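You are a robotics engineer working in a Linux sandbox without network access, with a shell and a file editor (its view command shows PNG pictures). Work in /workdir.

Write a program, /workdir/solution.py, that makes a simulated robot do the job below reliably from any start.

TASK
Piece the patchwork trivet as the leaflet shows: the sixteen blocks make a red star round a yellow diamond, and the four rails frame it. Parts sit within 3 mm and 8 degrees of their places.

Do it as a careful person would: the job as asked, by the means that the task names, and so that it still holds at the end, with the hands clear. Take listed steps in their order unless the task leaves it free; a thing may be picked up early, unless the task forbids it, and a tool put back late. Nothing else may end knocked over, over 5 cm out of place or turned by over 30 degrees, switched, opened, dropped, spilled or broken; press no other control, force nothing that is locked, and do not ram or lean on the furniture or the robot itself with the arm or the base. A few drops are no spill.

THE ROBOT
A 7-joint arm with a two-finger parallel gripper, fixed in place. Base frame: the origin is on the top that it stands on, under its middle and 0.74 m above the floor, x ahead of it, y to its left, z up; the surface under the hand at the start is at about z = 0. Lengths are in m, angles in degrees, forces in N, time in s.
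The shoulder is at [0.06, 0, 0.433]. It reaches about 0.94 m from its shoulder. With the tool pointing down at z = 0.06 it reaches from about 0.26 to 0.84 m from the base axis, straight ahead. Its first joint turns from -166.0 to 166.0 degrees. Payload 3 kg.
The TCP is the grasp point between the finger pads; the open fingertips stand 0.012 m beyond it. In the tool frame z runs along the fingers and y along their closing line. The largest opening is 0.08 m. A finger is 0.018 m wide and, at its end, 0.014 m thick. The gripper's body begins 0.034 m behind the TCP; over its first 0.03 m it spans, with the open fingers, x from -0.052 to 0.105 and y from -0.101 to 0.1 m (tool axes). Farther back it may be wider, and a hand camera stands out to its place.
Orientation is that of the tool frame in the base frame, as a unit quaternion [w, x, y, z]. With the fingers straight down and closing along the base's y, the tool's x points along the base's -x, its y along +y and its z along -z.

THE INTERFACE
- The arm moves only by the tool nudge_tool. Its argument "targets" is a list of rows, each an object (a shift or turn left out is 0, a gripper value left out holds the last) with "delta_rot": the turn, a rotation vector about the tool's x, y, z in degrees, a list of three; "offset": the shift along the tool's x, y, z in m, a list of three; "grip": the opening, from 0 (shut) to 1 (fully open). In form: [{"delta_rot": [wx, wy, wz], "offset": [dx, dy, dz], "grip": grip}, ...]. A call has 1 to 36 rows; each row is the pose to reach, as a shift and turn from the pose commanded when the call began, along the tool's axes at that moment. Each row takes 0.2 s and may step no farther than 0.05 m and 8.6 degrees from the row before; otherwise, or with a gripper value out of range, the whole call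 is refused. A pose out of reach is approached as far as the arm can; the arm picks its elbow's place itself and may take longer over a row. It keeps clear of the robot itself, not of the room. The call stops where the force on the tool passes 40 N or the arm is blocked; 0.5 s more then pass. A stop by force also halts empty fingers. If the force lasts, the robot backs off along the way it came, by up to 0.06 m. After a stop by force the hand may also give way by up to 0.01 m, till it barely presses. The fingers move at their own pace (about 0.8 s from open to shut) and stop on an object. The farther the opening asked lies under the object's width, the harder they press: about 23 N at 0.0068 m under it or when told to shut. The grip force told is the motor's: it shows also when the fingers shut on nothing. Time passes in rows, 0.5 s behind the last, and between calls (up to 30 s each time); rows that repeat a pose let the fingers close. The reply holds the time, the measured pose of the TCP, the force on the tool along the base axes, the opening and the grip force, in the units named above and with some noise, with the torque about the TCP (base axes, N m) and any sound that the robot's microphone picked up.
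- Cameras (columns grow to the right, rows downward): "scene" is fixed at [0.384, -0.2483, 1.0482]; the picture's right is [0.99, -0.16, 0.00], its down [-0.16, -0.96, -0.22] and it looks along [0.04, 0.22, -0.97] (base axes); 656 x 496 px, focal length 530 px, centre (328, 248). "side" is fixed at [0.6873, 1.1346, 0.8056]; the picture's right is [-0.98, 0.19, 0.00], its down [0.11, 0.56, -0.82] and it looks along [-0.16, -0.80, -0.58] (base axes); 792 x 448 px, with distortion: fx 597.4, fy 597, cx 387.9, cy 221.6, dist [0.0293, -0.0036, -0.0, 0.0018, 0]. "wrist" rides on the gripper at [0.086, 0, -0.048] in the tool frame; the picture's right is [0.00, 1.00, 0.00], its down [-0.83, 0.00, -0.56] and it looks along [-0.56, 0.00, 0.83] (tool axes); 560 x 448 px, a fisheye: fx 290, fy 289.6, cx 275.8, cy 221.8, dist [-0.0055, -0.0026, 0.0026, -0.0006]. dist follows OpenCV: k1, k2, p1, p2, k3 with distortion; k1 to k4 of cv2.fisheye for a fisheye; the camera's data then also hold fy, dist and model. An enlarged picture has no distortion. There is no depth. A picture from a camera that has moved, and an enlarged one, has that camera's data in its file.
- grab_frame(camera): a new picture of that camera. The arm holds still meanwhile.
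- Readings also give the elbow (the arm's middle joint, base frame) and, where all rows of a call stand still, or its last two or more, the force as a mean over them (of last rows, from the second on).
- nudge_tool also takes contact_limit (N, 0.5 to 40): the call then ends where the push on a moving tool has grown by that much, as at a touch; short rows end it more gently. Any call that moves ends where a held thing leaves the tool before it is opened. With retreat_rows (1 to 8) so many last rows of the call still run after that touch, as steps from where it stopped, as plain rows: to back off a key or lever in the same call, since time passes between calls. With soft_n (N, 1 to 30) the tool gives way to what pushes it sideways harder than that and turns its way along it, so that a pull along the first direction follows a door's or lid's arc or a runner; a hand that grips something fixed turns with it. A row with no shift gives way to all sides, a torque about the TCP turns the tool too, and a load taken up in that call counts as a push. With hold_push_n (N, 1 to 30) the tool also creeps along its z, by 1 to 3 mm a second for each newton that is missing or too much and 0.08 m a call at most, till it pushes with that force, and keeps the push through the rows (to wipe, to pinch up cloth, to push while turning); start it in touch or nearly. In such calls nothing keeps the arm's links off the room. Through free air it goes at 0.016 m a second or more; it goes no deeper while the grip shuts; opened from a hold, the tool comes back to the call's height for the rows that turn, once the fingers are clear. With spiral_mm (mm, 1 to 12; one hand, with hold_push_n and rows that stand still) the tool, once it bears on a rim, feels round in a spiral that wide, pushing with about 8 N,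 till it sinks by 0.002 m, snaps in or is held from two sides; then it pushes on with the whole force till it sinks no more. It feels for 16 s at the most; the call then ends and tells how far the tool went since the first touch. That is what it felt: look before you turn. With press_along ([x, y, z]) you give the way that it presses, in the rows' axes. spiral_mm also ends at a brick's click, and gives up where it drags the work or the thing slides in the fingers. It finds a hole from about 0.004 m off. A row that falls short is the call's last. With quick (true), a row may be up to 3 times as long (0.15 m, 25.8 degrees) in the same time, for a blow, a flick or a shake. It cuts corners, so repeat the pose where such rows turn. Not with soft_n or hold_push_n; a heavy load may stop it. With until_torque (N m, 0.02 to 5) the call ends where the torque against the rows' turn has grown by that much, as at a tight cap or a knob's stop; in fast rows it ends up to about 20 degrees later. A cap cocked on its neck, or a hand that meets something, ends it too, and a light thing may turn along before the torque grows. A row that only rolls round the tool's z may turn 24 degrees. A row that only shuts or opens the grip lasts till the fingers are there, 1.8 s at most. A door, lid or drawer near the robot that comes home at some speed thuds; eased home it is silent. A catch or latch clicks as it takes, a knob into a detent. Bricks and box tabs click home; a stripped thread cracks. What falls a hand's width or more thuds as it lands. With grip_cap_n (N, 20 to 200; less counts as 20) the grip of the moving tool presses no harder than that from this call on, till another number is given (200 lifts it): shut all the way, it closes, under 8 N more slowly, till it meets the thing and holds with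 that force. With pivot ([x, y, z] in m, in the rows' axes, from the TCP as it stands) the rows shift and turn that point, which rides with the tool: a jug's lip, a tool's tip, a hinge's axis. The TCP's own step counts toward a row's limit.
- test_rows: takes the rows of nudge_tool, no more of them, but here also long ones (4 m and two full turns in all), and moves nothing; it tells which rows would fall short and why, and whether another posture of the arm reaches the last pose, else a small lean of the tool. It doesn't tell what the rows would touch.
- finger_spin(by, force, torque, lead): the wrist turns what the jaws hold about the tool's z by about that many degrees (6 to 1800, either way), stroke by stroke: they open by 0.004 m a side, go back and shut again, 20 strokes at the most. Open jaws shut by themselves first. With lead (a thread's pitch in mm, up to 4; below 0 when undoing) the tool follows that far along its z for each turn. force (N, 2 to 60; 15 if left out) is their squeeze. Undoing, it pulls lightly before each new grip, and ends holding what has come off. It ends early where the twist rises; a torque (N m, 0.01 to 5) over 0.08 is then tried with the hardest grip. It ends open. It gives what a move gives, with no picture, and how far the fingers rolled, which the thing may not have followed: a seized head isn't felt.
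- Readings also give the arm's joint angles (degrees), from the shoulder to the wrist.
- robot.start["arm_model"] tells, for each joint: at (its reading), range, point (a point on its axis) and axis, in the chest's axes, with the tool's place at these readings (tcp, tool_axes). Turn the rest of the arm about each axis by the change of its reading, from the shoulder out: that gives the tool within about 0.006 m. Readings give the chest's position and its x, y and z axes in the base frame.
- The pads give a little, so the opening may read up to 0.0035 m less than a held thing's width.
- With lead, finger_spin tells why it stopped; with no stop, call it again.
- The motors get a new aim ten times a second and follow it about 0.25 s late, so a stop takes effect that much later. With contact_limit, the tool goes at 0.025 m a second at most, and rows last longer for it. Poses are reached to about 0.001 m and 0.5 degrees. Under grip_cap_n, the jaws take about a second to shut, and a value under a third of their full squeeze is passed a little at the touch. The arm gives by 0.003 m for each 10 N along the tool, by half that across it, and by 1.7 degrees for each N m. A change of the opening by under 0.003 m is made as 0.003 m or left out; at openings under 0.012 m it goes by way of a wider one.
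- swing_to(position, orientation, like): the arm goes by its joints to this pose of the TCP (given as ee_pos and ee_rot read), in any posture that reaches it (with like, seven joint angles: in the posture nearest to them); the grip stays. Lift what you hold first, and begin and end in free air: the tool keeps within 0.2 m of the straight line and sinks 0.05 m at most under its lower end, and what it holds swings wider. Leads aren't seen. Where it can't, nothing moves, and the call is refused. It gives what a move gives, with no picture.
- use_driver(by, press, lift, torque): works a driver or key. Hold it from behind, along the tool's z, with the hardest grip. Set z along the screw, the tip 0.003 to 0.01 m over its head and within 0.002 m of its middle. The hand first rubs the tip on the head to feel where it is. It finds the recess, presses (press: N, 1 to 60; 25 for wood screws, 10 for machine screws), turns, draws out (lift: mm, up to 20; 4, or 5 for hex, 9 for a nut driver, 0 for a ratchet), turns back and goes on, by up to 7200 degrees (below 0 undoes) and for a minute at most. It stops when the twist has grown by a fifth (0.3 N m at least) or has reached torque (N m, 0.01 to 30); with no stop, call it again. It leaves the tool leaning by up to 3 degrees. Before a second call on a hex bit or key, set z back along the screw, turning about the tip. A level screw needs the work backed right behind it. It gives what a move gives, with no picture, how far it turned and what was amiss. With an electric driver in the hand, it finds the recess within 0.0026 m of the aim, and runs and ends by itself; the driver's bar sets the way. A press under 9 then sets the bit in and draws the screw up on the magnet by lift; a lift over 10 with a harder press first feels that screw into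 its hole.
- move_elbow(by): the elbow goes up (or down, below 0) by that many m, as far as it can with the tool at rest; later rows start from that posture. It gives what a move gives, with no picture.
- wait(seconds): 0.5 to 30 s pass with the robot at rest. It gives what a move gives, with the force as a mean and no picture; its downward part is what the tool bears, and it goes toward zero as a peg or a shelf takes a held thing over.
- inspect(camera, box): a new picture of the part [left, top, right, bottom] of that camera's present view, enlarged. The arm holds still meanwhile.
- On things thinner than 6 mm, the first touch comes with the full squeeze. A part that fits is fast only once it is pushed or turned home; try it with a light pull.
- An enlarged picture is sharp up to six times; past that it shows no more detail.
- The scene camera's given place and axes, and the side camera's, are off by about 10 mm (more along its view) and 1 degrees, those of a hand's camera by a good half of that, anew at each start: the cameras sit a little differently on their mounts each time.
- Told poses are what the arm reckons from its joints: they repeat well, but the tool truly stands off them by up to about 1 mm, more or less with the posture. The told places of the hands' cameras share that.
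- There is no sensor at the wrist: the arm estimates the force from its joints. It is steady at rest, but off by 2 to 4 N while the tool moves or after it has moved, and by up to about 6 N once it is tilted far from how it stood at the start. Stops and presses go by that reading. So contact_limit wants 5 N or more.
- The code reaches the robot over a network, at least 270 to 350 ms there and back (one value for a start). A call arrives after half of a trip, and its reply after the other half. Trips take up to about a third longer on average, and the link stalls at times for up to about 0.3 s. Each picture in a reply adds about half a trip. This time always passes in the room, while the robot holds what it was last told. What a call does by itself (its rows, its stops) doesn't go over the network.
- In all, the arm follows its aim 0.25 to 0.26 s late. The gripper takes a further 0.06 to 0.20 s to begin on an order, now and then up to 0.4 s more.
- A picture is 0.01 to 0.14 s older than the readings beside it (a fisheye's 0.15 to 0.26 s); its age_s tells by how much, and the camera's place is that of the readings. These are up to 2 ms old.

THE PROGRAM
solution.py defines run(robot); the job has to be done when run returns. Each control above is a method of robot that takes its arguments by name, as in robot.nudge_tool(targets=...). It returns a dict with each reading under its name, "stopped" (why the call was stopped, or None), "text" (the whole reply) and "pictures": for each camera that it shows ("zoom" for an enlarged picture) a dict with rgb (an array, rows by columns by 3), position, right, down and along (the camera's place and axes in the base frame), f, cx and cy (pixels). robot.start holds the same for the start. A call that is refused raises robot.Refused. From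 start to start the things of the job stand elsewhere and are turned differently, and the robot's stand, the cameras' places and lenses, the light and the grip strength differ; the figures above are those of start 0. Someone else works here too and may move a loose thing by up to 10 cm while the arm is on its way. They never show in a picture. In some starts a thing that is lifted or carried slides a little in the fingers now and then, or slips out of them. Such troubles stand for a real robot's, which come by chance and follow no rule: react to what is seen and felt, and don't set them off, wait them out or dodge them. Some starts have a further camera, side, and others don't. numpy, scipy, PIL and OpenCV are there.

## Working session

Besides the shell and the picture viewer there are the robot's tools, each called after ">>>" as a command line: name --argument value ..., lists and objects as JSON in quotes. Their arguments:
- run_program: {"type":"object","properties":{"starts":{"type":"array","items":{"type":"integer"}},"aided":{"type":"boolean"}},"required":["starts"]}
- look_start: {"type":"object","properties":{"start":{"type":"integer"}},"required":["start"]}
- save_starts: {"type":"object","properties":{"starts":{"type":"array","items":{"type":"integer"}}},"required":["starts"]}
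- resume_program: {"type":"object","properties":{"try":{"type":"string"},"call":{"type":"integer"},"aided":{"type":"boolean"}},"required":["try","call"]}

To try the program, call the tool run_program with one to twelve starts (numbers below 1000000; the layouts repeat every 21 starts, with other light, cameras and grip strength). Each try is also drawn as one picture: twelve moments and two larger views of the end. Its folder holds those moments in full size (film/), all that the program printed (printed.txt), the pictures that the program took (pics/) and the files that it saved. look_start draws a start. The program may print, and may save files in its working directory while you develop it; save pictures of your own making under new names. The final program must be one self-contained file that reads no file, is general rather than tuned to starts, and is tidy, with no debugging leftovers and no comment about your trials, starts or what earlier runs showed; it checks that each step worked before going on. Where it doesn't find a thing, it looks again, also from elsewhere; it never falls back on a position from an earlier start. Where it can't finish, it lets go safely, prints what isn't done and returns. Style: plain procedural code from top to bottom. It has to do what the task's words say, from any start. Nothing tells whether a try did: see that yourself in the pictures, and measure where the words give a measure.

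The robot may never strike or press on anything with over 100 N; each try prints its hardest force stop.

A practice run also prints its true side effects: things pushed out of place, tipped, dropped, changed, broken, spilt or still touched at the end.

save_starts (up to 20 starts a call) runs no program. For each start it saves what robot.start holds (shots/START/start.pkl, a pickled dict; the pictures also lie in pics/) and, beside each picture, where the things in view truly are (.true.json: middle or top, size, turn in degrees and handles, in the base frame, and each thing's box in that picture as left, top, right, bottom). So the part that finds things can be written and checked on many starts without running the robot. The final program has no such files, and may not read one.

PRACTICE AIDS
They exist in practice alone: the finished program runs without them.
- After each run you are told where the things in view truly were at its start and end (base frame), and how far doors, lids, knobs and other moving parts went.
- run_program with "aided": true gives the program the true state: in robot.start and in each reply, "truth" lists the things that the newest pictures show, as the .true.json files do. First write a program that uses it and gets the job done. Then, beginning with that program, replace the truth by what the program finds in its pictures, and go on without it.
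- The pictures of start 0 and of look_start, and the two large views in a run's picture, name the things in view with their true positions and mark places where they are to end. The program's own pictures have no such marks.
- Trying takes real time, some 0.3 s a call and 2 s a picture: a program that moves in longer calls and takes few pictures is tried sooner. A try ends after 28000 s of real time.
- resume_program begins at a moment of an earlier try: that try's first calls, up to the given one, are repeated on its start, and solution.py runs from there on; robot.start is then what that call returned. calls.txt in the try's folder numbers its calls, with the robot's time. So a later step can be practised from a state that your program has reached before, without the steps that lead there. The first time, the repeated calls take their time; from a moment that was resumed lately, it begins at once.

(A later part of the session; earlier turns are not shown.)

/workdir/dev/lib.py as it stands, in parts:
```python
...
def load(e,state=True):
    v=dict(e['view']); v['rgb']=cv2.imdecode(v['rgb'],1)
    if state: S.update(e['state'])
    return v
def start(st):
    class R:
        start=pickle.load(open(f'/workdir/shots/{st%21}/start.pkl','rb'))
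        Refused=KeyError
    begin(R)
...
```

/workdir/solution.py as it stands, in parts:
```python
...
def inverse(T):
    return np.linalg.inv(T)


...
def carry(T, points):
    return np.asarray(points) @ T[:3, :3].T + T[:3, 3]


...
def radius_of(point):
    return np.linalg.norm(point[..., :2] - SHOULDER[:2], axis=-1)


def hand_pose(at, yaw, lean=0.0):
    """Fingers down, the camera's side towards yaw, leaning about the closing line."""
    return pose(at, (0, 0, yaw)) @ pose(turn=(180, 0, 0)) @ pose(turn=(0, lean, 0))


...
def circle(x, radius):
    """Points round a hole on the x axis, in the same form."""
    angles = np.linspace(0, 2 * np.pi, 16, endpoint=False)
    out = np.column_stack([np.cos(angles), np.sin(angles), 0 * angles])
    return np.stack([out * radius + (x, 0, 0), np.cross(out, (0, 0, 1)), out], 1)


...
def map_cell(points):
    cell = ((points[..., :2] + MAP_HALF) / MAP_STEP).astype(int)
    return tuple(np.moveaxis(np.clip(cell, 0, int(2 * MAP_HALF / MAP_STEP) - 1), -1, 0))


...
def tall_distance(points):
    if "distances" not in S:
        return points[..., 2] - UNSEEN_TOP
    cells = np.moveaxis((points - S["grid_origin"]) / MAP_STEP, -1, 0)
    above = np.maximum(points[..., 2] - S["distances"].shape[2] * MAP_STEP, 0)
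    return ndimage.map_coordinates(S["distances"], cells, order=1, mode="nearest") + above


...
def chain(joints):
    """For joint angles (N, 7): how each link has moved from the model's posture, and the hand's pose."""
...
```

View /workdir/runs/045_start411/film/11_831s.png

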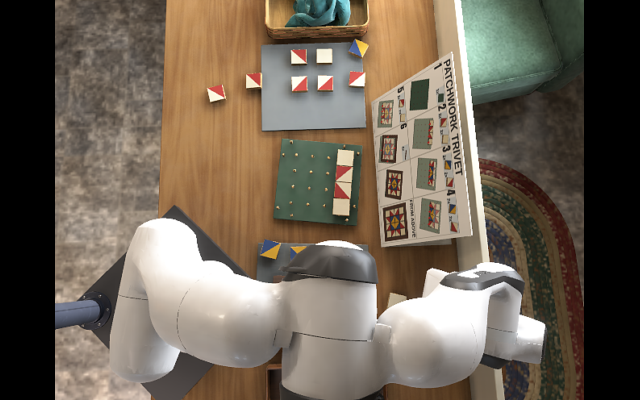

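View /workdir/runs/045_start411/pics/000_scene.png

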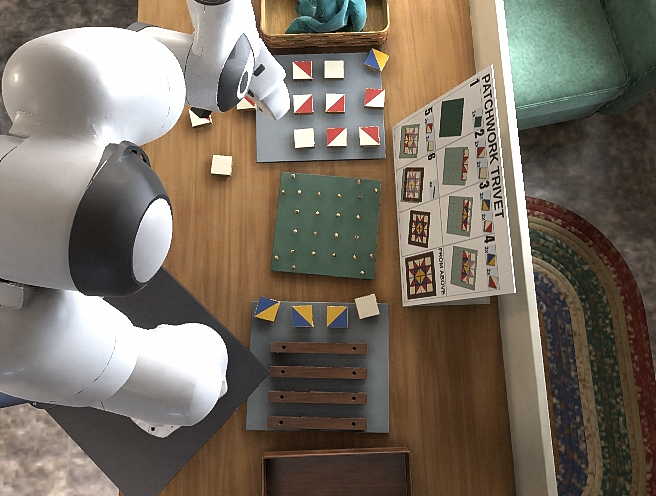

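```bash
cd /workdir && cat src/h_job.py
```

```text
# ---------------------------------------------------------------- picking

def grasp(turn, along, lean, depth):
    """A hand pose in a part's frame: the fingertips' lowest edge is depth under its top and along from its middle."""
    hand = hand_pose((0, 0, 0), 0, lean)
    edge = carry(hand, (-0.009 * np.clip(lean / 30, -1, 1), 0, TIP))
    return spin(turn) @ pose((along - edge[0], 0, -depth - tip_height(hand))) @ hand


def fine_grasps(kind):
    """Shallow grasps, from which a part can be let down beside its neighbours: poses and costs, by turn and variant."""
    if kind == "rail":
        turns, shifts, depth = (0, 180), (0, 0.02, 0.04, 0.06), 0.007
    else:
        turns, shifts, depth = (0, 90, 180, 270), (0, -0.009, 0.009), 0.0055
    variants = [(along, lean) for along in shifts for lean in (0, -12, 12, 25, 40)]
    hands = [[grasp(turn, along, lean, depth + abs(lean) * 4e-5) for along, lean in variants] for turn in turns]
    return np.array(hands), np.array([[abs(along) / max(shifts) + abs(lean) / 8 for along, lean in variants]] * len(turns))


def coarse_grasps(kind):
    """Grasps at any lean, and for blocks at any turn, to bring a part out of an awkward place."""
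    turns, shifts = ((0, 180), np.arange(-0.08, 0.09, 0.02)) if kind == "rail" else (range(0, 360, 15), (0, -0.007, 0.007, -0.014, 0.014))
    choices = [(turn, along, lean, depth) for turn in turns for along in shifts for lean in (0, -12, 15, 30, 40, 50, 57)
               for depth in (0.009, 0.006) if turn % 90 == 0 or abs(along) < 0.01]
    costs = [1.5 * (turn % 45 > 0) + 1.0 * (turn % 90 > 0) + 0.6 * abs(along) / max(shifts) + abs(lean) / 60 + 0.5 * (depth < 0.008)
             for turn, along, lean, depth in choices]
    return np.array([grasp(*choice) for choice in choices]), np.array(costs)


def turning_grasps():
    """Grasps by a block's near end with the hand leaning far over, from which it can be stood on an edge."""
    return np.array([grasp(turn, -0.01, lean, 0.009) for lean in (50, 46) for turn in range(0, 360, 90)]), np.repeat([0, 1.5], 4)


def pinching_grasps(at):
    """Grasps of a tumbled block from above, however it leans. They may turn it, so they are a last resort.

    A steep block is taken near its top; any other down to its foot, or the fingers would ride up on it.
    """
    points, middle = part_points("tumbled", at), carry(at, (0, 0, -BLOCK_THICK / 2))
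    if tilt_of(at) > 60:
        uphill = at[:3, :2] @ at[2, :2]
        middle = middle + 0.012 * uphill / np.linalg.norm(uphill)
    depth = 0.008 if tilt_of(at) > 60 else middle[2] - points[:, 2].min() - 0.003
    choices = list(itertools.product(range(0, 360, 10), (0, -0.007, 0.007), (0, -12, 15, 30, 45)))
    hands = inverse(at) @ pose(middle) @ np.array([grasp(*choice, depth) for choice in choices])
    askew = np.arccos(np.abs(hands[:, :3, 1]).max(1).clip(0, 1))
    return hands, 3 + 4 * askew + [abs(along) * 100 + abs(lean) / 60 for _, along, lean in choices]


def grip_widths(kind, hands):
    """How wide a part is along the closing line, for hand poses in its frame."""
    return np.abs(hands[:, :3, 1]) @ np.multiply(half_size(kind), (2, 2, 1))


def plan_pick(part, grasps, costs):
    """The best way to take the part with one of the grasps, or None."""
    kind, at = part["kind"], part["at"]
    if tilt_of(at) < 2.5:
        at = levelled(at, at[2, 3])
    grasps, costs = grasps[np.isfinite(costs)], costs[np.isfinite(costs)]
    hands, widths = at @ grasps, grip_widths(kind, grasps)
    for opening in (widths, 2 * half_size(kind)[1]):  # as they shut, the fingers must not twist the seated blocks
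        costs = np.where(low_distance(finger_points(hands, opening), seated_boxes(S["board"])).min(1) > 0, costs, np.inf)
    load = carry_all(inverse(grasps), part_points(kind, np.eye(4)))
    outward = pose(np.array(polar(0.06, azimuth(at[:3, 3]), 0.038)) - (SHOULDER[0], 0, 0))
    hovers = ((0, raised(hands, 0.055)), (0.4, outward @ hands), (0.5, raised(hands, 0.025) @ pose((0, 0, -0.05))))
    best = None
    for (hover_cost, hover), (gap_cost, gap) in itertools.product(hovers, ((0, 0.012), (0.6, 0.006))):
        worth = np.flatnonzero(costs + hover_cost + gap_cost < (best["cost"] if best else np.inf))
        if not len(worth):
            continue
        ways = np.stack([hover, raised(hands, 0.022), hands], 1)[worth]
        awkward, joints = rate_ways(ways, widths[worth] + gap, load[worth], part)
        total = awkward + costs[worth] + hover_cost + gap_cost + detour(ways[:, 0], joints)
        k = total.argmin()
        if total[k] < (best["cost"] if best else np.inf):
            best = {"cost": total[k], "way": ways[k], "joints": joints[k], "at": at, "width": widths[worth[k]], "gap": gap}
    return best


def in_reach(way):
    return "would fall short" not in S["robot"].test_rows(targets=rows_through(way, 0.02))


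def look_at_part(part):
    """Measure the part and its neighbours from close by. Returns whether it is where it was thought to be."""
    kind, point = part["kind"], part["at"][:3, 3]
    view = look(point, 0.13 if kind == "rail" else 0.075)
    sightings = find_parts(view, point, 0.09)
    own = [seen for seen in sightings if seen["kind"] == kind and apart(seen["at"], part["at"]) < 0.018]
    own = own[0] if own else measure_part(view, kind, part["at"])
    remember(sightings)
    if own:
        part.update(own)
    return bool(own)


def look_again_for(part):
    forget(part)
    search_near(part["at"][:3, 3], part["kind"])


def hover_over(part, grasps, costs):
    """Bring the shut fingers above the part and measure it from there. Returns the plan for taking it, or None."""
    if S["opening"] > 0.003:
        set_grip(0)
    looked = False
    for attempt in range(5):
        plan = plan_pick(part, grasps, costs)
        if plan is None:
            return None
        if looked and nearly_at(plan["way"][0]):
            if in_reach(plan["way"]):
                return plan
            S["shunned"].append(plan["way"][-1])
            continue
        S["shunned"].append(plan["way"][-1])
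        if not nearly_at(plan["way"][0]):
            travel(plan["way"][0], plan["joints"])
        looked = has_fallen(part) or look_at_part(part)
        if not looked:  # the shut fingers may hide it
            set_grip(plan["width"] + plan["gap"])
            looked = look_at_part(part)
            set_grip(0)
        if not looked:
            look_again_for(part)
            return None
        S["shunned"].pop()
    return None


def feel_top(part, plan):
    """Correct the part's pose by a touch on its top, as a picture tells its height too roughly. Returns whether it was felt."""
    hover, low, hand = plan["way"]
    depth = -tip_height(inverse(plan["at"]) @ hand)
    if move(hover, low, raised(hand, depth + 0.006)) or not feel(raised(hand, depth - 0.008)):
        return False
    part["at"] = along_sight(plan["at"], part["eye"], tip_height(inverse(plan["at"]) @ S["hand"]))
    move(part["at"] @ inverse(plan["at"]) @ raised(hand, depth + 0.004))
    return True


def squared_up(in_hand):
    """The pose of a tumbled block in the hand once the pads have turned it flat against them."""
    axis = in_hand[:3, 2 if holding_edgewise() else np.abs(in_hand[1, :2]).argmax()]
    turn = Rotation.align_vectors([(0, np.copysign(1, axis[1]), 0)], [axis])[0].as_rotvec(degrees=True)
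    middle = carry(in_hand, (0, 0, -BLOCK_THICK / 2))
    return pose(middle * (1, 0, 1), turn) @ pose(-middle) @ in_hand


def close_on(part, plan):
    """Go down from above the part and grip it. Returns whether that worked."""
    kind, in_hand = part["kind"], inverse(plan["way"][-1]) @ plan["at"]
    if not has_fallen(part) and not feel_top(part, plan):
        return False
    hand = part["at"] @ inverse(in_hand)
    set_grip(plan["width"] + plan["gap"])
    if has_fallen(part) and move(*plan["way"][:2], contact_limit=10):
        return False
    if feel(hand, step=0.003) and S["hand"][2, 3] > hand[2, 3] + 0.0015:
        return False
    _, half_width, thick = half_size(kind)
    may_be_edgewise = has_fallen(part) and (kind == "rail" or abs(in_hand[1, 2]) > 0.15)
    if not grip_gently(thick if may_be_edgewise else 2 * half_width) or S["opening"] > plan["width"] + 0.003:
        set_grip(plan["width"] + plan["gap"])
        return False
    in_hand[[0, 2], 3] = (inverse(S["hand"]) @ part["at"])[[0, 2], 3]
    S["held"] = {"kind": kind, "at": squared_up(in_hand) if kind == "tumbled" else in_hand}
    forget(part)
    return True


def pick(part, grasps, costs):
    """Take the part with the best of the grasps. Returns whether the hand now holds it."""
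    plan = hover_over(part, grasps, costs)
    if plan is None:
        return False
    hover, low, hand = plan["way"]
    taken = close_on(part, plan)
    stopped = move(raised(S["hand"], low[2, 3] - S["hand"][2, 3]), hover, step=0.012)
    if not stopped and not nearly_at(hover):
        stopped = move(hover, step=0.012)
    if stopped:
        raise RuntimeError(stopped)
    if not taken:
        S["shunned"].append(hand)
        find_board_again()
        look_again_for(part)
    return taken


def measure_grip():
    """Measure how the part sits in the fingers, as it may have slid. Returns whether it is fit to be seated so."""
    kind, in_hand = S["held"]["kind"], S["held"]["at"]
    view = look(carry(S["hand"], (0.05 if kind == "rail" else 0.01, 0, 0.008)), 0.05)
    spread = (0.004, 0.0004, 0.003, 0.3, 3, 0.6) if abs(in_hand[1, 1]) > 0.7 else (0.0004, 0.004, 0.003, 3, 0.3, 0.6)
    best = 0.6, None
    for pitch in (0, -10, 10, -22, 22, -36, 36):
        for x, z in itertools.product((0, -0.006, 0.006, -0.012, 0.012), (0, 0.003)):
            guess = pose((x, 0, z + 0.01), (0, pitch, 0)) @ pose((0, 0, -0.01)) @ in_hand
            T, share = fit_part(view, kind, view["hand"] @ guess, (0.004, 0.003, 0.002, 0.001), spread, 0.0002, held=True)
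            if share > best[0] + 0.02:
                best = share, inverse(view["hand"]) @ T
        if best[0] > 0.68:
            break
    if best[1] is None:
        return False
    at, rise = best[1], (inverse(best[1]) @ in_hand)[2, 3]
    if kind != "rail" and abs(rise) < 0.0012:  # it has not slid, and the touch told its height better than a picture does
        at = along_sight(at, np.array(CAMERA_AT), rise)
    S["held"]["at"] = at
    return tilt_of(at @ inverse(in_hand)) < 6 and tip_height(inverse(at)) < -0.0012


# ---------------------------------------------------------------- setting a part aside, to take it anew

def mapped_surface(points):
    """For each set of points: the height under them if it is all flat and low (else nan), and that of its highest bump."""
    heights = S["heights"][map_cell(points)]
    least, low, middle, high, most = np.percentile(heights, (0, 10, 50, 90, 100), axis=-1)
    return np.where((least > -0.015) & (most < 0.016) & (high - low < 0.005), middle, np.nan), most - middle


def free_places(kind):
    """Poses on the table with room all round for a part, the handiest first, and their costs."""
    hx, hy, _ = half_size(kind)
    ticks = np.arange(-0.45, 0.46, 0.025)
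    spots = np.stack(np.meshgrid(ticks, ticks, [0]), -1).reshape(-1, 3) + S["board"][:3, 3]
    spots = spots[(radius_of(spots) > 0.31) & (radius_of(spots) < 0.68)]
    places = np.array([pose(spot, (0, 0, turn)) for spot in spots for turn in range(0, 360, 30)])
    around = carry_all(places, box_points((-hx - 0.024, -hy - 0.024, 0), (hx + 0.024, hy + 0.024, 0), 0.012))
    room = np.minimum(low_distance(around, board_boxes(S["board"]) + loose_boxes()), tall_distance(around) - 0.05).min(1)
    places[:, 2, 3], bump = mapped_surface(around)
    costs = 4 * abs(radius_of(places[:, :3, 3]) - 0.45) + 300 * np.maximum(bump - 0.003, 0)
    costs += sum(weight * np.linalg.norm(places[:, :2, 3] - T[:2, 3], axis=1) for weight, T in ((3, S["board"]), (2, S["hand"])))
    free = np.flatnonzero(np.isfinite(places[:, 2, 3]) & (room > 0.004))
    free = free[np.argsort(costs[free])[:500]]
    places, costs = places[free], costs[free]
    if kind in UNNAMED and len(places):  # it may have to be turned over from there
        hands = (raised(places, BLOCK_THICK)[:, None] @ turning_grasps()[0][:4]).reshape(-1, 4, 4)
        awkward = rate_ways(np.stack([raised(hands, 0.055), hands], 1), 2 * BLOCK_HALF + 0.012)[0]
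        costs = costs + np.minimum(awkward.reshape(-1, 4).min(1), 8)
    return places, costs


def lower_till_touch():
    """Lower the held part until it rests on something."""
    lowest = carry(S["hand"], held_points())[:, 2].min()
    if not feel(raised(S["hand"], min(0.0, 0.014 - lowest)), step=0.005) and not feel(raised(S["hand"], -0.035), step=0.002):
        raise RuntimeError("the part could not be set down")


def lower_at_free_place(pitches, roll=0, then=()):
    """Rest the held part on a free place, rolled as given and pitched by the first of the angles that leaves the hand room.

    The hand must also have room at each of the poses in then, which are relative to where it ends.
    """
    places, costs = free_places(S["held"]["kind"])
    for pitch in pitches if len(places) else ():
        hands = places @ pose(turn=(roll, 0, 0)) @ inverse(S["held"]["at"]) @ pose(turn=(0, -pitch, 0))
        points = carry_all(hands, held_points())
        hands[:, :3, 3] += places[:, :3, 3] - np.column_stack([points[..., :2].mean(1), points[..., 2].min(1)])
        ways = np.stack([raised(hands, 0.055), raised(hands, 0.02), hands] + [hands @ step for step in then], 1)
        awkward, joints = rate_ways(ways, S["opening"], held_points())
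        best = (awkward + costs + np.abs(joints - S["joints"]).max(1) / 200).argmin()
        if np.isfinite(awkward[best]):
            travel(ways[best, 0], joints[best])
            lower_till_touch()
            return
    raise RuntimeError("there is no room to set the part down")


def release(gap=0.012):
    """Open the fingers a little. Returns where the part was."""
    at = S["hand"] @ S["held"]["at"]
    set_grip(S["opening"] + gap)
    S["held"] = None
    return at


def lay_flat():
    """Rest a part that is held by its faces on one edge, and ease it over. A rail has to lean almost to its tipping point."""
    kind = S["held"]["kind"]
    if kind == "rail":
        nudge, gap = S["held"]["at"] @ pose((0, -0.022, 0.025)) @ inverse(S["held"]["at"]), 0.005
        lower_at_free_place((0, 5, -5), 25, [nudge])
    else:
        nudge, gap = pose((0, 0.036, 0)), 0.04
        lower_at_free_place([side + off for off in (0, 25, -25) for side in range(0, 360, 90)], 90, [nudge])
    at = release(gap)
    move(S["hand"] @ nudge, step=0.002, contact_limit=12)
    move(raised(S["hand"], 0.04))
    set_grip(0)
    search_near(at[:3, 3], kind)


def set_aside(pitches=(0, 10, -10, 20, -20, 30, -30, 40, -40, 50, -50)):
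    """Put the held part down where there is room on all sides, and see how it lies."""
    if holding_edgewise():
        return lay_flat()
    kind = S["held"]["kind"]
    lower_at_free_place([side + pitch for pitch in pitches for side in ((0, 180) if kind == "tumbled" else (0,))])
    at = release()
    move(raised(S["hand"], 0.055))
    if kind in UNNAMED:
        set_grip(0)
        search_near(at[:3, 3], kind)
    else:
        top = part_points(kind, at)[:, 2].min() + half_size(kind)[2]
        S["parts"].append({"kind": kind, "at": levelled(at, top), "doubt": 1.0})


def turn_over():
    """Stand the held, upside-down block on an edge, grip it anew leaning the other way, and lay it down face up."""
    lower_at_free_place((88, 84, 80), then=[pose(turn=(0, lean, 0)) for lean in (25, 50, 70)])
    at = release()
    middle = carry(at, (0, 0, -BLOCK_THICK / 2))
    stopped = move(hand_pose(middle + (0, 0, 0.014), yaw_of(S["hand"]), 35), step=0.005, contact_limit=12)
    if stopped or not grip_gently(2 * BLOCK_HALF):
        raise RuntimeError("the block did not stay on its edge")
    S["held"] = {"kind": "blank", "at": inverse(S["hand"]) @ at}
    move(raised(S["hand"], 0.045), step=0.012)
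    set_aside((170, 160, 150, 140, 130))


def plan_drag(part):
    """A way on which the shut fingers, pressing on the part, can draw it to where it can be gripped, and its joint angles; or None."""
    kind, at = part["kind"], part["at"]
    shifts = np.array([carry(spin(yaw_of(at) + angle), (length, 0, 0))
                       for length in (0.025, 0.05, 0.1, 0.16, 0.22) for angle in range(0, 360, 30 if length < 0.08 else 10)])
    paths = part_points(kind, raised(at, 0.003)) + shifts[:, None, None] * np.linspace(0, 1, 12)[:, None, None] ** 2
    boxes = board_boxes(S["board"]) + loose_boxes(part)
    room = np.minimum.reduce([low_distance(paths, boxes), tall_distance(paths), stand_distance(paths)]).min(2)
    uphill = (S["heights"][map_cell(paths[:, -1])] > paths[..., 2].min() + 0.002).mean(1)
    costs = 20 * np.linalg.norm(shifts, axis=1) - 60 * np.minimum(room[:, -1], 0.025) + 6 * uphill
    costs += [2.5 * sum(apart(pose(shift) @ at, T) < 0.012 for T in S["drags"]) for shift in shifts]
    free = np.flatnonzero(room.min(1) > np.minimum(room[:, 0], 0.002) - 0.0015)
    choices = list(itertools.product(range(0, 360, 90), (0, -0.004, 0.004), (0, 15, 30, 45)))
    for shift in shifts[free[np.argsort(costs[free])[:40]]]:
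        ahead = 0.6 * half_size(kind)[0] * (shift @ at[:3, 0]) / np.linalg.norm(shift)
        hands = np.array([at @ pose((ahead, 0, 0)) @ grasp(*choice, 0) for choice in choices])
        ways = np.stack([raised(hands, 0.05)] + [pose(share * shift) @ hands for share in (0, 0.25, 0.5, 0.75, 1)], 1)
        awkward, joints = rate_ways(ways, 0.0, target=part)
        best = (awkward + [abs(along) * 100 + lean / 20 for _, along, lean in choices]).argmin()
        part["at"] = pose(shift) @ at
        grippable = np.isfinite(awkward[best]) and plan_pick(part, *coarse_grasps(kind))
        part["at"] = at
        if grippable:
            return ways[best, [0, 1, -1]], joints[best]
    return None


def drag_out(part):
    """Draw a part that the fingers cannot get round away from its neighbours. Returns whether there was a way."""
    plan = None if any(lies_at(seat, part) for seat in S["seats"]) else plan_drag(part)
    if plan is None:
        return False
    (hover, start, end), joints = plan
    shift = end @ inverse(start)
    S["drags"].append(shift @ part["at"])
    set_grip(0)
    travel(hover, joints)
    if not feel(raised(start, 0.008), step=0.005) and feel(raised(start, -0.009)):
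        pressing = raised(S["hand"], -0.002)
        move(pressing, shift @ pressing, step=0.008, contact_limit=22)
        part["at"] = pose((S["hand"] - pressing)[:3, 3] / 2) @ part["at"]
    move(raised(S["hand"], 0.05))
    find_board_again()
    look_again_for(part)
    return True


def move_out(part):
    """Take the part in any way that works and set it down in the open, face up if possible. Returns whether there was a way."""
    if sum(apart(part["at"], at) < 0.015 for at in S["moved"]) > 4:
        return False
    S["moved"].append(part["at"])
    if part["kind"] == "blank" and plan_pick(part, *turning_grasps()):
        if pick(part, *turning_grasps()):
            turn_over()
        return True
    grasps, costs = coarse_grasps(part["kind"])
    if part["kind"] == "tumbled":
        grasps, costs = map(np.concatenate, zip((grasps, costs), pinching_grasps(part["at"])))
    if not plan_pick(part, grasps, costs):
        return drag_out(part)
    if pick(part, grasps, costs):
        set_aside()
    return True
```

```bash
cd /workdir && cat src/d_map.py src/g_survey.py
```

```text
# ---------------------------------------------------------------- a height map of what stands about

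MAP_HALF, MAP_STEP, GRID_CELLS = 1.2, 0.005, 260
LOW_TOP, UNSEEN_TOP = 0.036, 0.31  # the parts stay under the first; all else is taken to reach the second until mapped


def stereo_points(first, second):
    """Points on what two neighbouring views both show."""
    a, b = camera_of(first)[:3, 3], camera_of(second)[:3, 3]
    base, step = np.linalg.norm(b - a), 0.0018
    along = (b - a) / base
    up = np.array([0, 0, 1]) - along[2] * along
    up /= np.linalg.norm(up)
    plane = np.eye(4)
    plane[:3, :3], plane[:3, 3] = np.column_stack([along, np.cross(up, along), up]), (a + b) / 2 - up * a[2]
    (left, valid_left), (right, valid_right) = (plan_view(v, plane, 0.56, step) for v in (first, second))
    matcher = cv2.StereoSGBM_create(-16, 112, 7, P1=1200, P2=9000, disp12MaxDiff=1, preFilterCap=31,
                                    uniquenessRatio=12, speckleWindowSize=250, speckleRange=1)
    shift = matcher.compute(left, right) / 16.0
    row, column = np.nonzero((shift > -15) & (cv2.erode(valid_left.astype(np.uint8), np.ones((9, 9))) > 0))
    shift = shift[row, column]
    keep = cv2.erode(valid_right.astype(np.uint8), np.ones((9, 9)))[row, np.clip(column - shift, 0, len(left) - 1).astype(int)] > 0
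    middle = (len(left) - 1) / 2
    ground = carry(plane, np.column_stack([column - middle, row - middle, 0 * row]) * step)
    return (ground + (a - ground) * (shift * step / (shift * step + base))[:, None])[keep]


def level_out(points):
    """The points shifted up or down so that the table among them lies at height 0."""
    low = points[np.abs(points[:, 2]) < 0.025][::7]
    if len(low) < 500:
        return points
    middle = low.mean(0)
    terms = np.column_stack([(low - middle)[:, :2], np.ones(len(low))])
    plane = np.array([0, 0, np.percentile(low[:, 2], 25)])
    for band in (0.005, 0.004, 0.003, 0.003, 0.002, 0.002):
        above = low[:, 2] - terms @ plane
        near = (above < band) & (above > -2 * band)
        plane += np.linalg.solve(terms[near].T @ terms[near] + np.diag([1, 1, 1]), terms[near].T @ above[near])
    return points - np.outer((points - middle)[:, :2] @ plane[:2] + plane[2], (0, 0, 1))


def map_cell(points):
    cell = ((points[..., :2] + MAP_HALF) / MAP_STEP).astype(int)
    return tuple(np.moveaxis(np.clip(cell, 0, int(2 * MAP_HALF / MAP_STEP) - 1), -1, 0))


def height_map(views):
    """Per cell, the greatest height that two pairs of views agree on, and the median over all pairs.

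    False matches pile up on dark, even surfaces, so a low thing must also show in the median close by.
    """
    size = int(2 * MAP_HALF / MAP_STEP)
    layers = []
    for first, second in zip(views, views[1:]):
        points = level_out(stereo_points(first, second))
        layer = np.full((size, size), -1.0, np.float32)
        np.maximum.at(layer, map_cell(points), points[:, 2])
        layers.append(ndimage.median_filter(layer, 3))
    layers = np.sort(layers, axis=0)
    count = np.maximum((layers > -1).sum(0), 2)
    high, median = layers[-2], np.take_along_axis(layers, -(count[None] // 2) - 1, 0)[0]
    backed = ndimage.maximum_filter(median, 5) + 0.002
    return np.where((high < 0.12) & (backed > -0.5), np.minimum(high, backed), high), median


def build_map(views):
    """Keep the heights, and a grid of distances to everything that is taller than the parts."""
    heights, surface = height_map(views)
    ticks = (np.arange(len(heights)) + 0.5) * MAP_STEP - MAP_HALF
    x, y = np.meshgrid(ticks, ticks, indexing="ij")
    heights[(x < PLATE[1][0] + 0.03) & (y > PLATE[0][1] - 0.03) & (y < PLATE[1][1] + 0.03)] = -1
    tall = ndimage.binary_opening(heights > LOW_TOP, np.ones((2, 2)))
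    patches, _ = ndimage.label(tall)
    tall &= np.bincount(patches.ravel())[patches] > 30
    tops = np.where(tall, heights, 0)
    towering = ndimage.binary_opening(tops > 0.18, np.ones((3, 3)))
    tops[(heights == -1) & (ndimage.distance_transform_edt(~towering) * MAP_STEP < 0.07)] = 0.32
    corner = np.array(map_cell(S["board"][:3, 3])) - GRID_CELLS // 2
    corner = np.clip(corner, 0, len(heights) - GRID_CELLS)
    tops = tops[corner[0]:corner[0] + GRID_CELLS, corner[1]:corner[1] + GRID_CELLS]
    solid = np.minimum(tops, 0.33)[..., None] > (np.arange(84) + 0.5) * MAP_STEP
    distance = ndimage.distance_transform_edt(~solid).astype(np.float32) - 0.5
    distance[solid] = 0.5 - ndimage.distance_transform_cdt(solid, "chessboard")[solid]
    surface[heights == -1] = -1
    S["floor"] = MAT_THICK * ndimage.binary_dilation((surface > MAT_THICK / 2) | (surface == -1), iterations=2)
    S.update(heights=surface, distances=distance * MAP_STEP, grid_origin=np.append(corner * MAP_STEP - MAP_HALF, 0) + MAP_STEP / 2)


def unmap_parts():
    """Fill in the heights under the loose parts from what is round them, as they will not stay there."""
    covered = np.zeros(S["heights"].shape, bool)
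    for part in S["parts"]:
        covered[map_cell(part_points(part["kind"], part["at"]))] = True
    covered = ndimage.binary_dilation(covered, np.ones((3, 3)), iterations=3)
    S["heights"] = S["heights"][tuple(ndimage.distance_transform_edt(covered, return_distances=False, return_indices=True))]


def tall_distance(points):
    if "distances" not in S:
        return points[..., 2] - UNSEEN_TOP
    cells = np.moveaxis((points - S["grid_origin"]) / MAP_STEP, -1, 0)
    above = np.maximum(points[..., 2] - S["distances"].shape[2] * MAP_STEP, 0)
    return ndimage.map_coordinates(S["distances"], cells, order=1, mode="nearest") + above


def floor_distance(points):
    """Height above the table, or above a mat where there may be one."""
    return points[..., 2] - (S["floor"][map_cell(points)] if "floor" in S else MAT_THICK)


def in_sight(eye, point):
    """Whether nothing tall, nor the robot's stand, is between the eye and the point."""
    line = point + (eye - point) * np.linspace(0.06, 1, 40)[:, None]
    return min(tall_distance(line).min() + 0.004, stand_distance(line).min()) > 0


# ---------------------------------------------------------------- getting to know the table

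SWEEP_RADIUS, SWEEP_HEIGHT, SWEEP_END = 0.47, 0.36, 100  # beyond that azimuth a post stands on the plate


def sweep_to(angle):
    """Go to a high pose at this azimuth, the camera looking almost straight down. Returns whether the arm got there."""
    return go_to_best([hand_pose(polar(SWEEP_RADIUS, angle, SWEEP_HEIGHT), angle + 270, 25)], 0)


def find_board_roughly():
    """Find the board in the scene camera's picture or else from above; the arm ends high up."""
    move(raised(S["hand"], max(0.0, SWEEP_HEIGHT - S["hand"][2, 3])), step=0.04)
    view = make_view(S["robot"].grab_frame(camera="scene")["pictures"]["scene"], 0)
    view["usable"] = np.ones(view["rgb"].shape[:2], np.uint8)
    board, score = spot_board(view, (0.4, 0.05), 0.4, range(0, 90, 6))
    for angle in (10, 50, -30, 90, -70):
        if score < 0.65 and sweep_to(angle):
            board, score = spot_board(look(), S["hand"][:2, 3], 0.3, range(0, 90, 6))
    if score < 0.65:
        raise RuntimeError("the board is nowhere to be seen")
    return board


def sweep(middle):
    """Overlapping views from above, along an arc across the board's azimuth."""
    angles = np.arange(min(middle + 60, SWEEP_END), middle - 75, -10)
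    views = [look() for angle in angles[::-1 if azimuth(S["hand"][:3, 3]) < middle else 1] if sweep_to(angle)]
    if len(views) < 5:
        raise RuntimeError("cannot get above the table")
    return views


def best_board(views, near):
    """The board's pose from the one of the views that is closest to it."""
    view = min(views, key=lambda v: np.linalg.norm(v["told"][:2, 3] - near[:2, 3]))
    board, _ = spot_board(view, near[:2, 3], 0.1, range(0, 90, 3))
    return levelled(fit_board(view, board, (0.008, 0.004, 0.003), (0.01, 0.01, 0.01, 1, 1, 4))[0], S["level"])


def tip_height(hand):
    """Height of the fingertips' lowest edge."""
    return carry(hand, [(-0.009, 0, TIP), (0.009, 0, TIP)])[:, 2].min()


def touch_down(lowest, force=7):
    """Feel straight down, the fingertips going no lower than given. The height at which they touch, or None."""
    touched = feel(raised(S["hand"], lowest - tip_height(S["hand"])), force)
    return tip_height(S["hand"]) if touched else None


def view_board_all_round():
    """Close views of the board from several sides, and its pose in each."""
    views, boards = [], []
    for turn, aside, distance in ((270, 0.06, 0.2), (350, 0, 0.24), (270, -0.07, 0.28), (180, 0.07, 0.24), (100, 0, 0.24), (180, -0.06, 0.18)):
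        centre = S["board"][:3, 3]
        choices = [(change, farther) for change in (0, -15, 15, -30) for farther in (0, 0.05, 0.1, 0.18)]
        hands = [viewing_pose(centre, azimuth(centre) + turn + change, 0, distance + farther) @ pose((0, aside, 0)) for change, farther in choices]
        if go_to_best(hands, np.array([abs(change) / 20 + farther * 10 for change, farther in choices])):
            view = look(centre, 0.14)
            board, score = spot_board(view, centre, 0.12, yaw_of(S["board"]) + np.arange(-30, 31, 2))
            board, share = fit_board(view, board, (0.006, 0.003, 0.002, 0.0015), (0.01, 0.01, 0.01, 2, 2, 3))
            if score > 0.3 and share > 0.55:
                views.append(view)
                boards.append(board)
                S["board"] = levelled(board, S["level"])
    return views, boards


def feel_level():
    """Measure the height of the board's face by a touch between its pegs."""
    set_grip(0)
    for attempt in range(3):
        above = S["board"][:3, 3] + (0, 0, 0.05)
        if go_to_best([hand_pose(above, yaw_of(S["board"]) + turn) for turn in range(0, 360, 90)], 0) and board_is_there(look()):
            feel(raised(S["hand"], -0.028), step=0.005)
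            height = touch_down(S["level"] - 0.008)
            move(raised(S["hand"], 0.06))
            if height is not None and abs(height - S["level"]) < 0.004:
                S["level"] = height
                return
        find_board_again()


def calibrate():
    """Measure how the camera sits on the hand. The views must agree, which they do only if the board has stayed put."""
    for attempt in range(4):
        views, boards = view_board_all_round()
        if len(views) < 4:
            continue
        mount, board, error = solve_mount(views, boards)
        if error < 0.0009:
            boards = [view["told"] @ mount @ inverse(camera_of(view)) @ T for view, T in zip(views, boards)]
            S.update(mount=mount, board=board, calibrated=True)
            feel_level()
            S["mount"] = solve_mount(views, boards)[0]
            return find_board_again()
    raise RuntimeError("the views of the board do not agree")


def begin(robot):
    start = robot.start
    lens = make_view(start["pictures"]["wrist"], start["grip_width"])
    S.clear()
    S.update(robot=robot, lens=lens, shift=lens["hand"][:3, 3] - start["ee_pos"], mount=np.eye(4), calibrated=False,
             level=BOARD_THICK, seats=seats(), parts=[], held=None, shunned=[], moved=[], falls=[], drags=[], slid=np.zeros(3), discount=0.0)
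    load_arm(start)
    note(start)


def face_leaflet():
    """Turn the board's frame so that its top is the side on which the leaflet stands."""
    frames = [S["board"] @ spin(turn) for turn in range(0, 360, 90)]
    beyond = [(x, 0.27, 0.12) for x in (-0.06, 0, 0.06)]
    S["board"] = min(frames, key=lambda T: tall_distance(carry(T, beyond)).mean())


def list_parts(views):
    S["parts"] = agreed_parts([part for view in views for part in find_parts(view, view["told"][:3, 3], 0.5)])


def survey():
    """Map the table, calibrate the camera and list the loose parts."""
    board = find_board_roughly()
    views = sweep(azimuth(board[:3, 3]))
    S["board"] = S["board as mapped"] = best_board(views, board)
    build_map(views)
    calibrate()
    for view in views:
        view.pop("usable", None)
    build_map(views)
    face_leaflet()
    list_parts(views)
    unmap_parts()


# ---------------------------------------------------------------- looking again

def view_from_above(point, distance, half, earlier):
    """A picture of what lies round the point, from the handiest side that the earlier views were not taken from; or None."""
    choices = [(yaw, lean, farther) for yaw in range(0, 360, 30) for lean in (0, 20) for farther in (0, 0.08)]
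    hands = np.array([viewing_pose(point, yaw, lean, distance + farther) for yaw, lean, farther in choices])
    costs = np.array([(20 - lean) / 60 + farther * 10 for _, lean, farther in choices])
    eyes = np.array([carry(hand, CAMERA_AT) for hand in hands])
    costs += [0 if in_sight(eye, point) else 5 for eye in eyes]
    for view in earlier:
        costs += 3 * (abs(wrap(yaw_of(hands) - yaw_of(view["hand"]))) < 50) + (np.linalg.norm((eyes - view["told"][:3, 3])[:, :2], axis=1) < 0.1)
    return look(point, half) if go_to_best(hands, costs) else None


def held_boxes(view):
    return [box_of(S["held"]["kind"], view["hand"] @ S["held"]["at"])] if S["held"] else []


def board_is_there(view):
    """Check the board's pose against a picture, and take up small changes."""
    board, share = fit_board(view, S["board"], (0.003, 0.0015), (0.0008, 0.0008, 0.0007, 0.1, 0.1, 0.25), held_boxes(view))
    if share < 0.55 or apart(board, S["board"]) > 0.002:
        return False
    S["board"] = levelled(board, S["level"])
    return True


def find_board_again():
    """Look for the board from above, first nearby and then far round, until two pictures in a row agree on it."""
    last, sure = [], False
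    for attempt in range(8):
        reach = 0.13 if attempt < 3 else 0.4
        view = view_from_above(S["board"][:3, 3], 0.22 if sure else 0.28, 0.16 if sure else 2 * reach, last)
        if view is None:
            break
        last = [view]
        if sure and board_is_there(view):
            return
        board, score = spot_board(view, S["board"][:3, 3], reach, yaw_of(S["board"]) + np.arange(-45, 46, 3))
        board, share = fit_board(view, board, (0.007, 0.004, 0.002, 0.0015), (0.006, 0.006, 0.0006, 0.1, 0.1, 3), held_boxes(view))
        sure = score > (0.1 if S["held"] else 0.25) and share > 0.55
        if sure:
            S["board"] = levelled(board, S["level"])
    raise RuntimeError("the board is lost")


def any_loose(kind):
    """Whether a loose part is known that is of this kind, or may be."""
    return any(part["kind"] in (kind, *UNNAMED) for part in S["parts"])


def search_near(point, kind):
    """Look round a point from three sides, for a part of this kind above all."""
    point = np.array([point[0], point[1], S["level"]])
    views = []
    for distance in (0.26, 0.22, 0.28):
        view = view_from_above(point, distance, 0.24 if kind == "rail" else 0.17, views)
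        views += [view] if view else []
    sightings = [part for view in views for part in find_parts(view, point, 0.2)]
    find_fallen, name, level = (fallen_rail, "rail", 2.5) if kind == "rail" else (tumbled_block, "tumbled", 12)
    if len(views) > 1 and (at := find_fallen(views, point)) is not None:
        same = [part for part in sightings if tilt_of(at) < level and np.linalg.norm((part["at"] - at)[:3, 3]) < 0.007]
        sightings = [part for part in sightings if (part["kind"] == "rail") != (kind == "rail") or apart(part["at"], at) > 0.025]
        sightings += same or [{"kind": name, "at": at, "doubt": 0.0}]
    remember(sightings)


def search_everywhere(kind):
    """Sweep the table anew, then look more closely at the board, where parts fell, and round the robot's stand."""
    find_board_again()
    centre = S["board"][:3, 3]
    list_parts(sweep(azimuth(centre)))
    for point in [centre] + S["falls"][::-1] + [polar(0.24, azimuth(centre) + angle, 0) for angle in (-55, -20, -85, 30)]:
        if not any_loose(kind):
            search_near(point, kind)
```

```bash
cd /workdir && python - <<'E'
import pickle, numpy as np, cv2, sys
import importlib.util
spec=importlib.util.spec_from_file_location('s','runs/045_start411/solution.py'); s=importlib.util.module_from_spec(spec); spec.loader.exec_module(s)
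for n in ('S','Send'):
    S=pickle.load(open(f'runs/045_start411/{n}.pkl','rb'))
    print(n, list(S.keys()))
E
ls dev
```

```text
S ['lens', 'shift', 'mount', 'calibrated', 'level', 'seats', 'parts', 'held', 'shunned', 'moved', 'falls', 'drags', 'slid', 'discount', 'arm', 'hand', 'joints', 'opening', 'clock', 'force', 'board', 'board as mapped', 'floor', 'heights', 'distances', 'grid_origin']
Send ['lens', 'shift', 'mount', 'calibrated', 'level', 'seats', 'parts', 'held', 'shunned', 'moved', 'falls', 'drags', 'slid', 'discount', 'arm', 'hand', 'joints', 'opening', 'clock', 'force', 'board', 'board as mapped', 'floor', 'heights', 'distances', 'grid_origin']
base.py
e1.py
e10.py
e11.py
e12.py
e13.py
e14.py
e15.py
e16.py
e17.py
e18.py
e19.py
e2.py
e20.py
e3.py
e4.py
e5.py
e6.py
e7.py
e8.py
e9.py
ed.py
ends.py
fit1.py
k.py
lastpics.py
lib.py
measure.py
mp.py
resume.py
rl.sh
shim.py
solution_036_final.py
solution_040.py
sum.sh
t1.py
t10.py
t11.py
t12.py
t13.py
t14.py
t15.py
t2.py
t20.py
t21.py
t22.py
t23.py
t24.py
t25.py
t26.py
t3.py
t30.py
t31.py
t32.py
t33.py
t34.py
t35.py
t36.py
t37.py
t38.py
t39.py
t4.py
t40.py
t41.py
t42.py
t43.py
t44.py
t45.py
t46.py
t47.py
t48.py
t49.py
t5.py
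t50.py
t51.py
t52.py
t53.py
t54.py
t55.py
t55r.py
t56.py
t57.py
t58.py
t59.py
t6.py
t60.py
t61.py
t62.py
t63.py
t64.py
t65.py
t66.py
t67.py
t68.py
t69.py
t7.py
t70.py
t71.py
t8.py
t80.py
t81.py
t82.py
t83.py
t84.py
t85.py
t86.py
t87.py
t88.py
t9.py
unmap.py
unused.py
x.py
```

```bash
cd /workdir && cat > dev/t90.py <<'E'
import pickle, numpy as np, cv2, sys
import importlib.util
spec=importlib.util.spec_from_file_location('s','runs/045_start411/solution.py'); s=importlib.util.module_from_spec(spec); spec.loader.exec_module(s)
S=pickle.load(open('runs/045_start411/Send.pkl','rb')); s.S.update(S)
H=S['heights']
img=cv2.applyColorMap((np.clip(H,0,0.33)/0.33*255).astype(np.uint8),cv2.COLORMAP_JET); img[H==-1]=0
d=S['distances']; o=S['grid_origin']
top=np.where((d<0).any(2),(d<0).sum(2)*0.005,0)
img2=np.zeros_like(img); c=s.map_cell(o); img2[c[0]:c[0]+260,c[1]:c[1]+260]=cv2.applyColorMap((top/0.33*255).astype(np.uint8),cv2.COLORMAP_JET)
hand=s.hand_pose((0.3555,-0.3755,0.0647),119.9,50.1)
print(S['hand'],S['joints'])
links,_=s.chain(S['joints'][None])
k=3
out=[]
for im in (img,img2):
    im=cv2.resize(im,None,fx=k,fy=k,interpolation=cv2.INTER_NEAREST)
    for link,centre,r in S['arm']['balls']:
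        p=s.carry(links[link][0],centre); c=s.map_cell(p)
        cv2.circle(im,(int(c[1]*k),int(c[0]*k)),int(r/0.005*k),(255,255,255),1)
        print(link,np.round(p,3),r,np.round(s.tall_distance(p[None]),3))
    for p in s.carry(S['hand'],s.BODY_POINTS):
        c=s.map_cell(p); cv2.circle(im,(int(c[1]*k),int(c[0]*k)),1,(255,0,255),1)
    out.append(im[220*k:440*k,80*k:340*k])
cv2.imwrite('tmp/h.png',np.hstack(out))
E
python dev/t90.py
```

```text
[[-0.3  0.9 -0.4  0.4]
 [ 0.6  0.5  0.7 -0.4]
 [ 0.8  0.  -0.6  0.1]
 [ 0.   0.   0.   1. ]] [-53.5  44.9  -0.5  98.5   5.2  86.5   3.6]
4 [ 0.4 -0.5  0.3] 0.056 [0.2]
4 [ 0.5 -0.4  0.3] 0.058 [0.1]
4 [ 0.4 -0.4  0.4] 0.046 [0.2]
4 [ 0.4 -0.4  0.5] 0.05 [0.2]
4 [ 0.3 -0.3  0.5] 0.06 [0.4]
4 [ 0.3 -0.3  0.6] 0.062 [0.5]
6 [ 0.4 -0.5  0.2] 0.047 [0.2]
6 [ 0.4 -0.5  0.3] 0.047 [0.1]
6 [ 0.5 -0.5  0.3] 0.047 [0.2]
6 [ 0.3 -0.5  0.2] 0.034 [0.2]
4 [ 0.4 -0.5  0.3] 0.056 [0.2]
4 [ 0.5 -0.4  0.3] 0.058 [0.1]
4 [ 0.4 -0.4  0.4] 0.046 [0.2]
4 [ 0.4 -0.4  0.5] 0.05 [0.2]
4 [ 0.3 -0.3  0.5] 0.06 [0.4]
4 [ 0.3 -0.3  0.6] 0.062 [0.5]
6 [ 0.4 -0.5  0.2] 0.047 [0.2]
6 [ 0.4 -0.5  0.3] 0.047 [0.1]
6 [ 0.5 -0.5  0.3] 0.047 [0.2]
6 [ 0.3 -0.5  0.2] 0.034 [0.2]
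```

View /workdir/tmp/h.png

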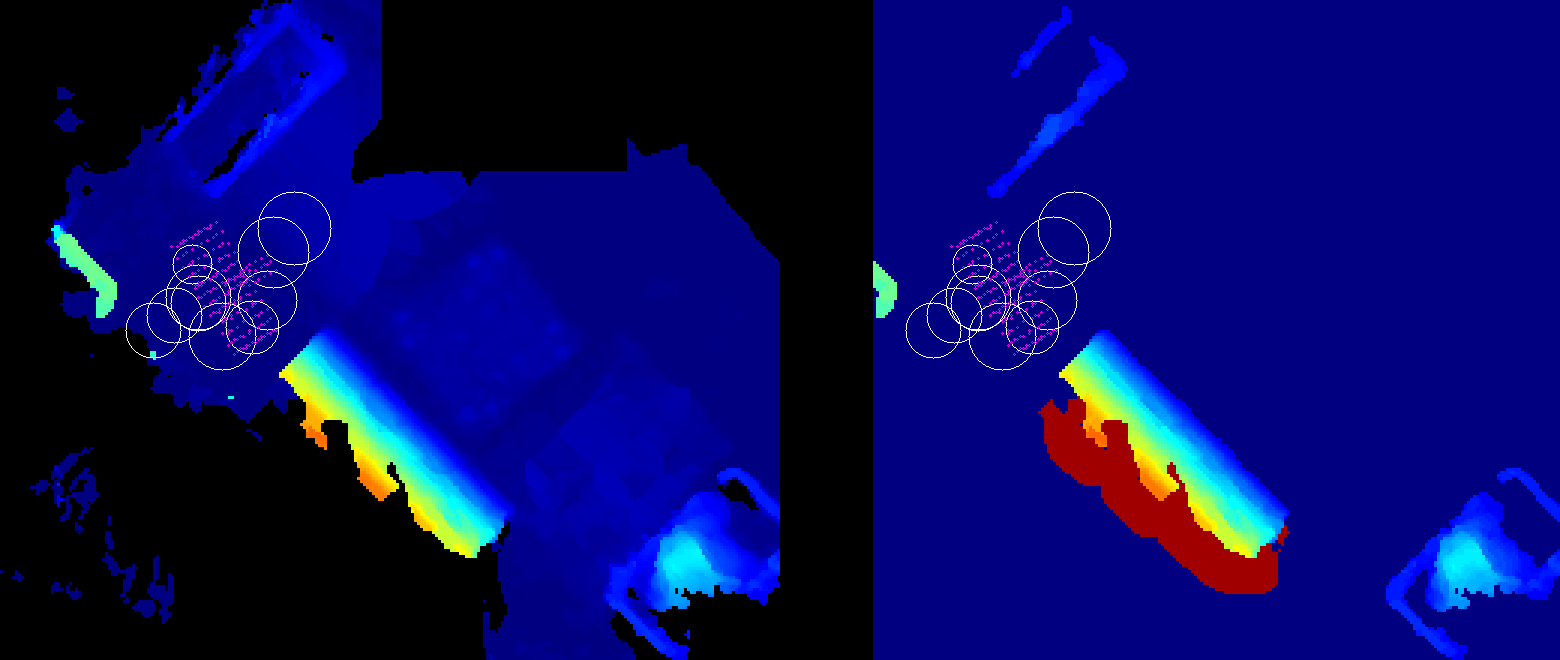

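```bash
cd /workdir && cat > dev/t91.py <<'E'
import pickle, numpy as np, cv2, sys, glob, re
import importlib.util
spec=importlib.util.spec_from_file_location('s','runs/045_start411/solution.py'); s=importlib.util.module_from_spec(spec); spec.loader.exec_module(s)
best={}
for f in sorted(glob.glob('runs/*/S.pkl')):
    k=int(re.search(r'start(\d+)',f).group(1)); best[k%21]=f
print(best)
tiles=[]
for L in range(21):
    if L not in best: continue
    S=pickle.load(open(best[L],'rb'))
    if 'heights' not in S: continue
    s.S.clear(); s.S.update(S)
    B=S['board']
    t=np.arange(-0.75,0.75,0.005); u=np.arange(0.55,-0.4,-0.005)
    g=np.stack(np.meshgrid(t,u,[0]),-1)[:,:,0]
    P=s.carry(B,g); H=S['heights'][s.map_cell(P)]
    img=cv2.applyColorMap((np.clip(H+0.02,0,0.33)/0.33*255).astype(np.uint8),cv2.COLORMAP_JET); img[H==-1]=0
    r=s.radius_of(P); img[np.abs(r-0.6)<0.003]=255
    for p in S['parts']:
        q=(s.inverse(B)@p['at'])[:2,3]; cv2.circle(img,(int((q[0]+0.75)/0.005),int((0.55-q[1])/0.005)),3,(255,0,255),1)
    cv2.putText(img,str(L),(5,15),0,0.5,(255,255,255))
    tiles.append(img)
while len(tiles)%5: tiles.append(0*tiles[0])
cv2.imwrite('tmp/h.png',np.vstack([np.hstack(tiles[i:i+5]) for i in range(0,len(tiles),5)]))
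ims=[cv2.resize(cv2.imread(f'shots/{k}/pics/000_scene.png'),(328,248)) for k in range(21) if glob.glob(f'shots/{k}/pics/000_scene.png')]
print(len(ims))
while len(ims)%6: ims.append(0*ims[0])
cv2.imwrite('tmp/h2.png',np.vstack([np.hstack(ims[i:i+6]) for i in range(0,len(ims),6)]))
E
python dev/t91.py
```

```text
{0: 'runs/035_start210/S.pkl', 7: 'runs/028_start112/S.pkl', 4: 'runs/045_start403/S.pkl', 2: 'runs/032_start212/S.pkl', 5: 'runs/039_start341/S.pkl', 11: 'runs/032_start200/S.pkl', 20: 'runs/039_start356/S.pkl', 8: 'runs/045_start407/S.pkl', 14: 'runs/045_start413/S.pkl', 19: 'runs/045_start418/S.pkl', 1: 'runs/027_start106/S.pkl', 3: 'runs/039_start339/S.pkl', 6: 'runs/044_start384/S.pkl', 9: 'runs/028_start135/S.pkl', 10: 'runs/027_start115/S.pkl', 12: 'runs/045_start411/S.pkl', 13: 'runs/035_start202/S.pkl', 15: 'runs/035_start204/S.pkl', 16: 'runs/039_start352/S.pkl', 17: 'runs/045_start416/S.pkl', 18: 'runs/035_start207/S.pkl'}
21
```

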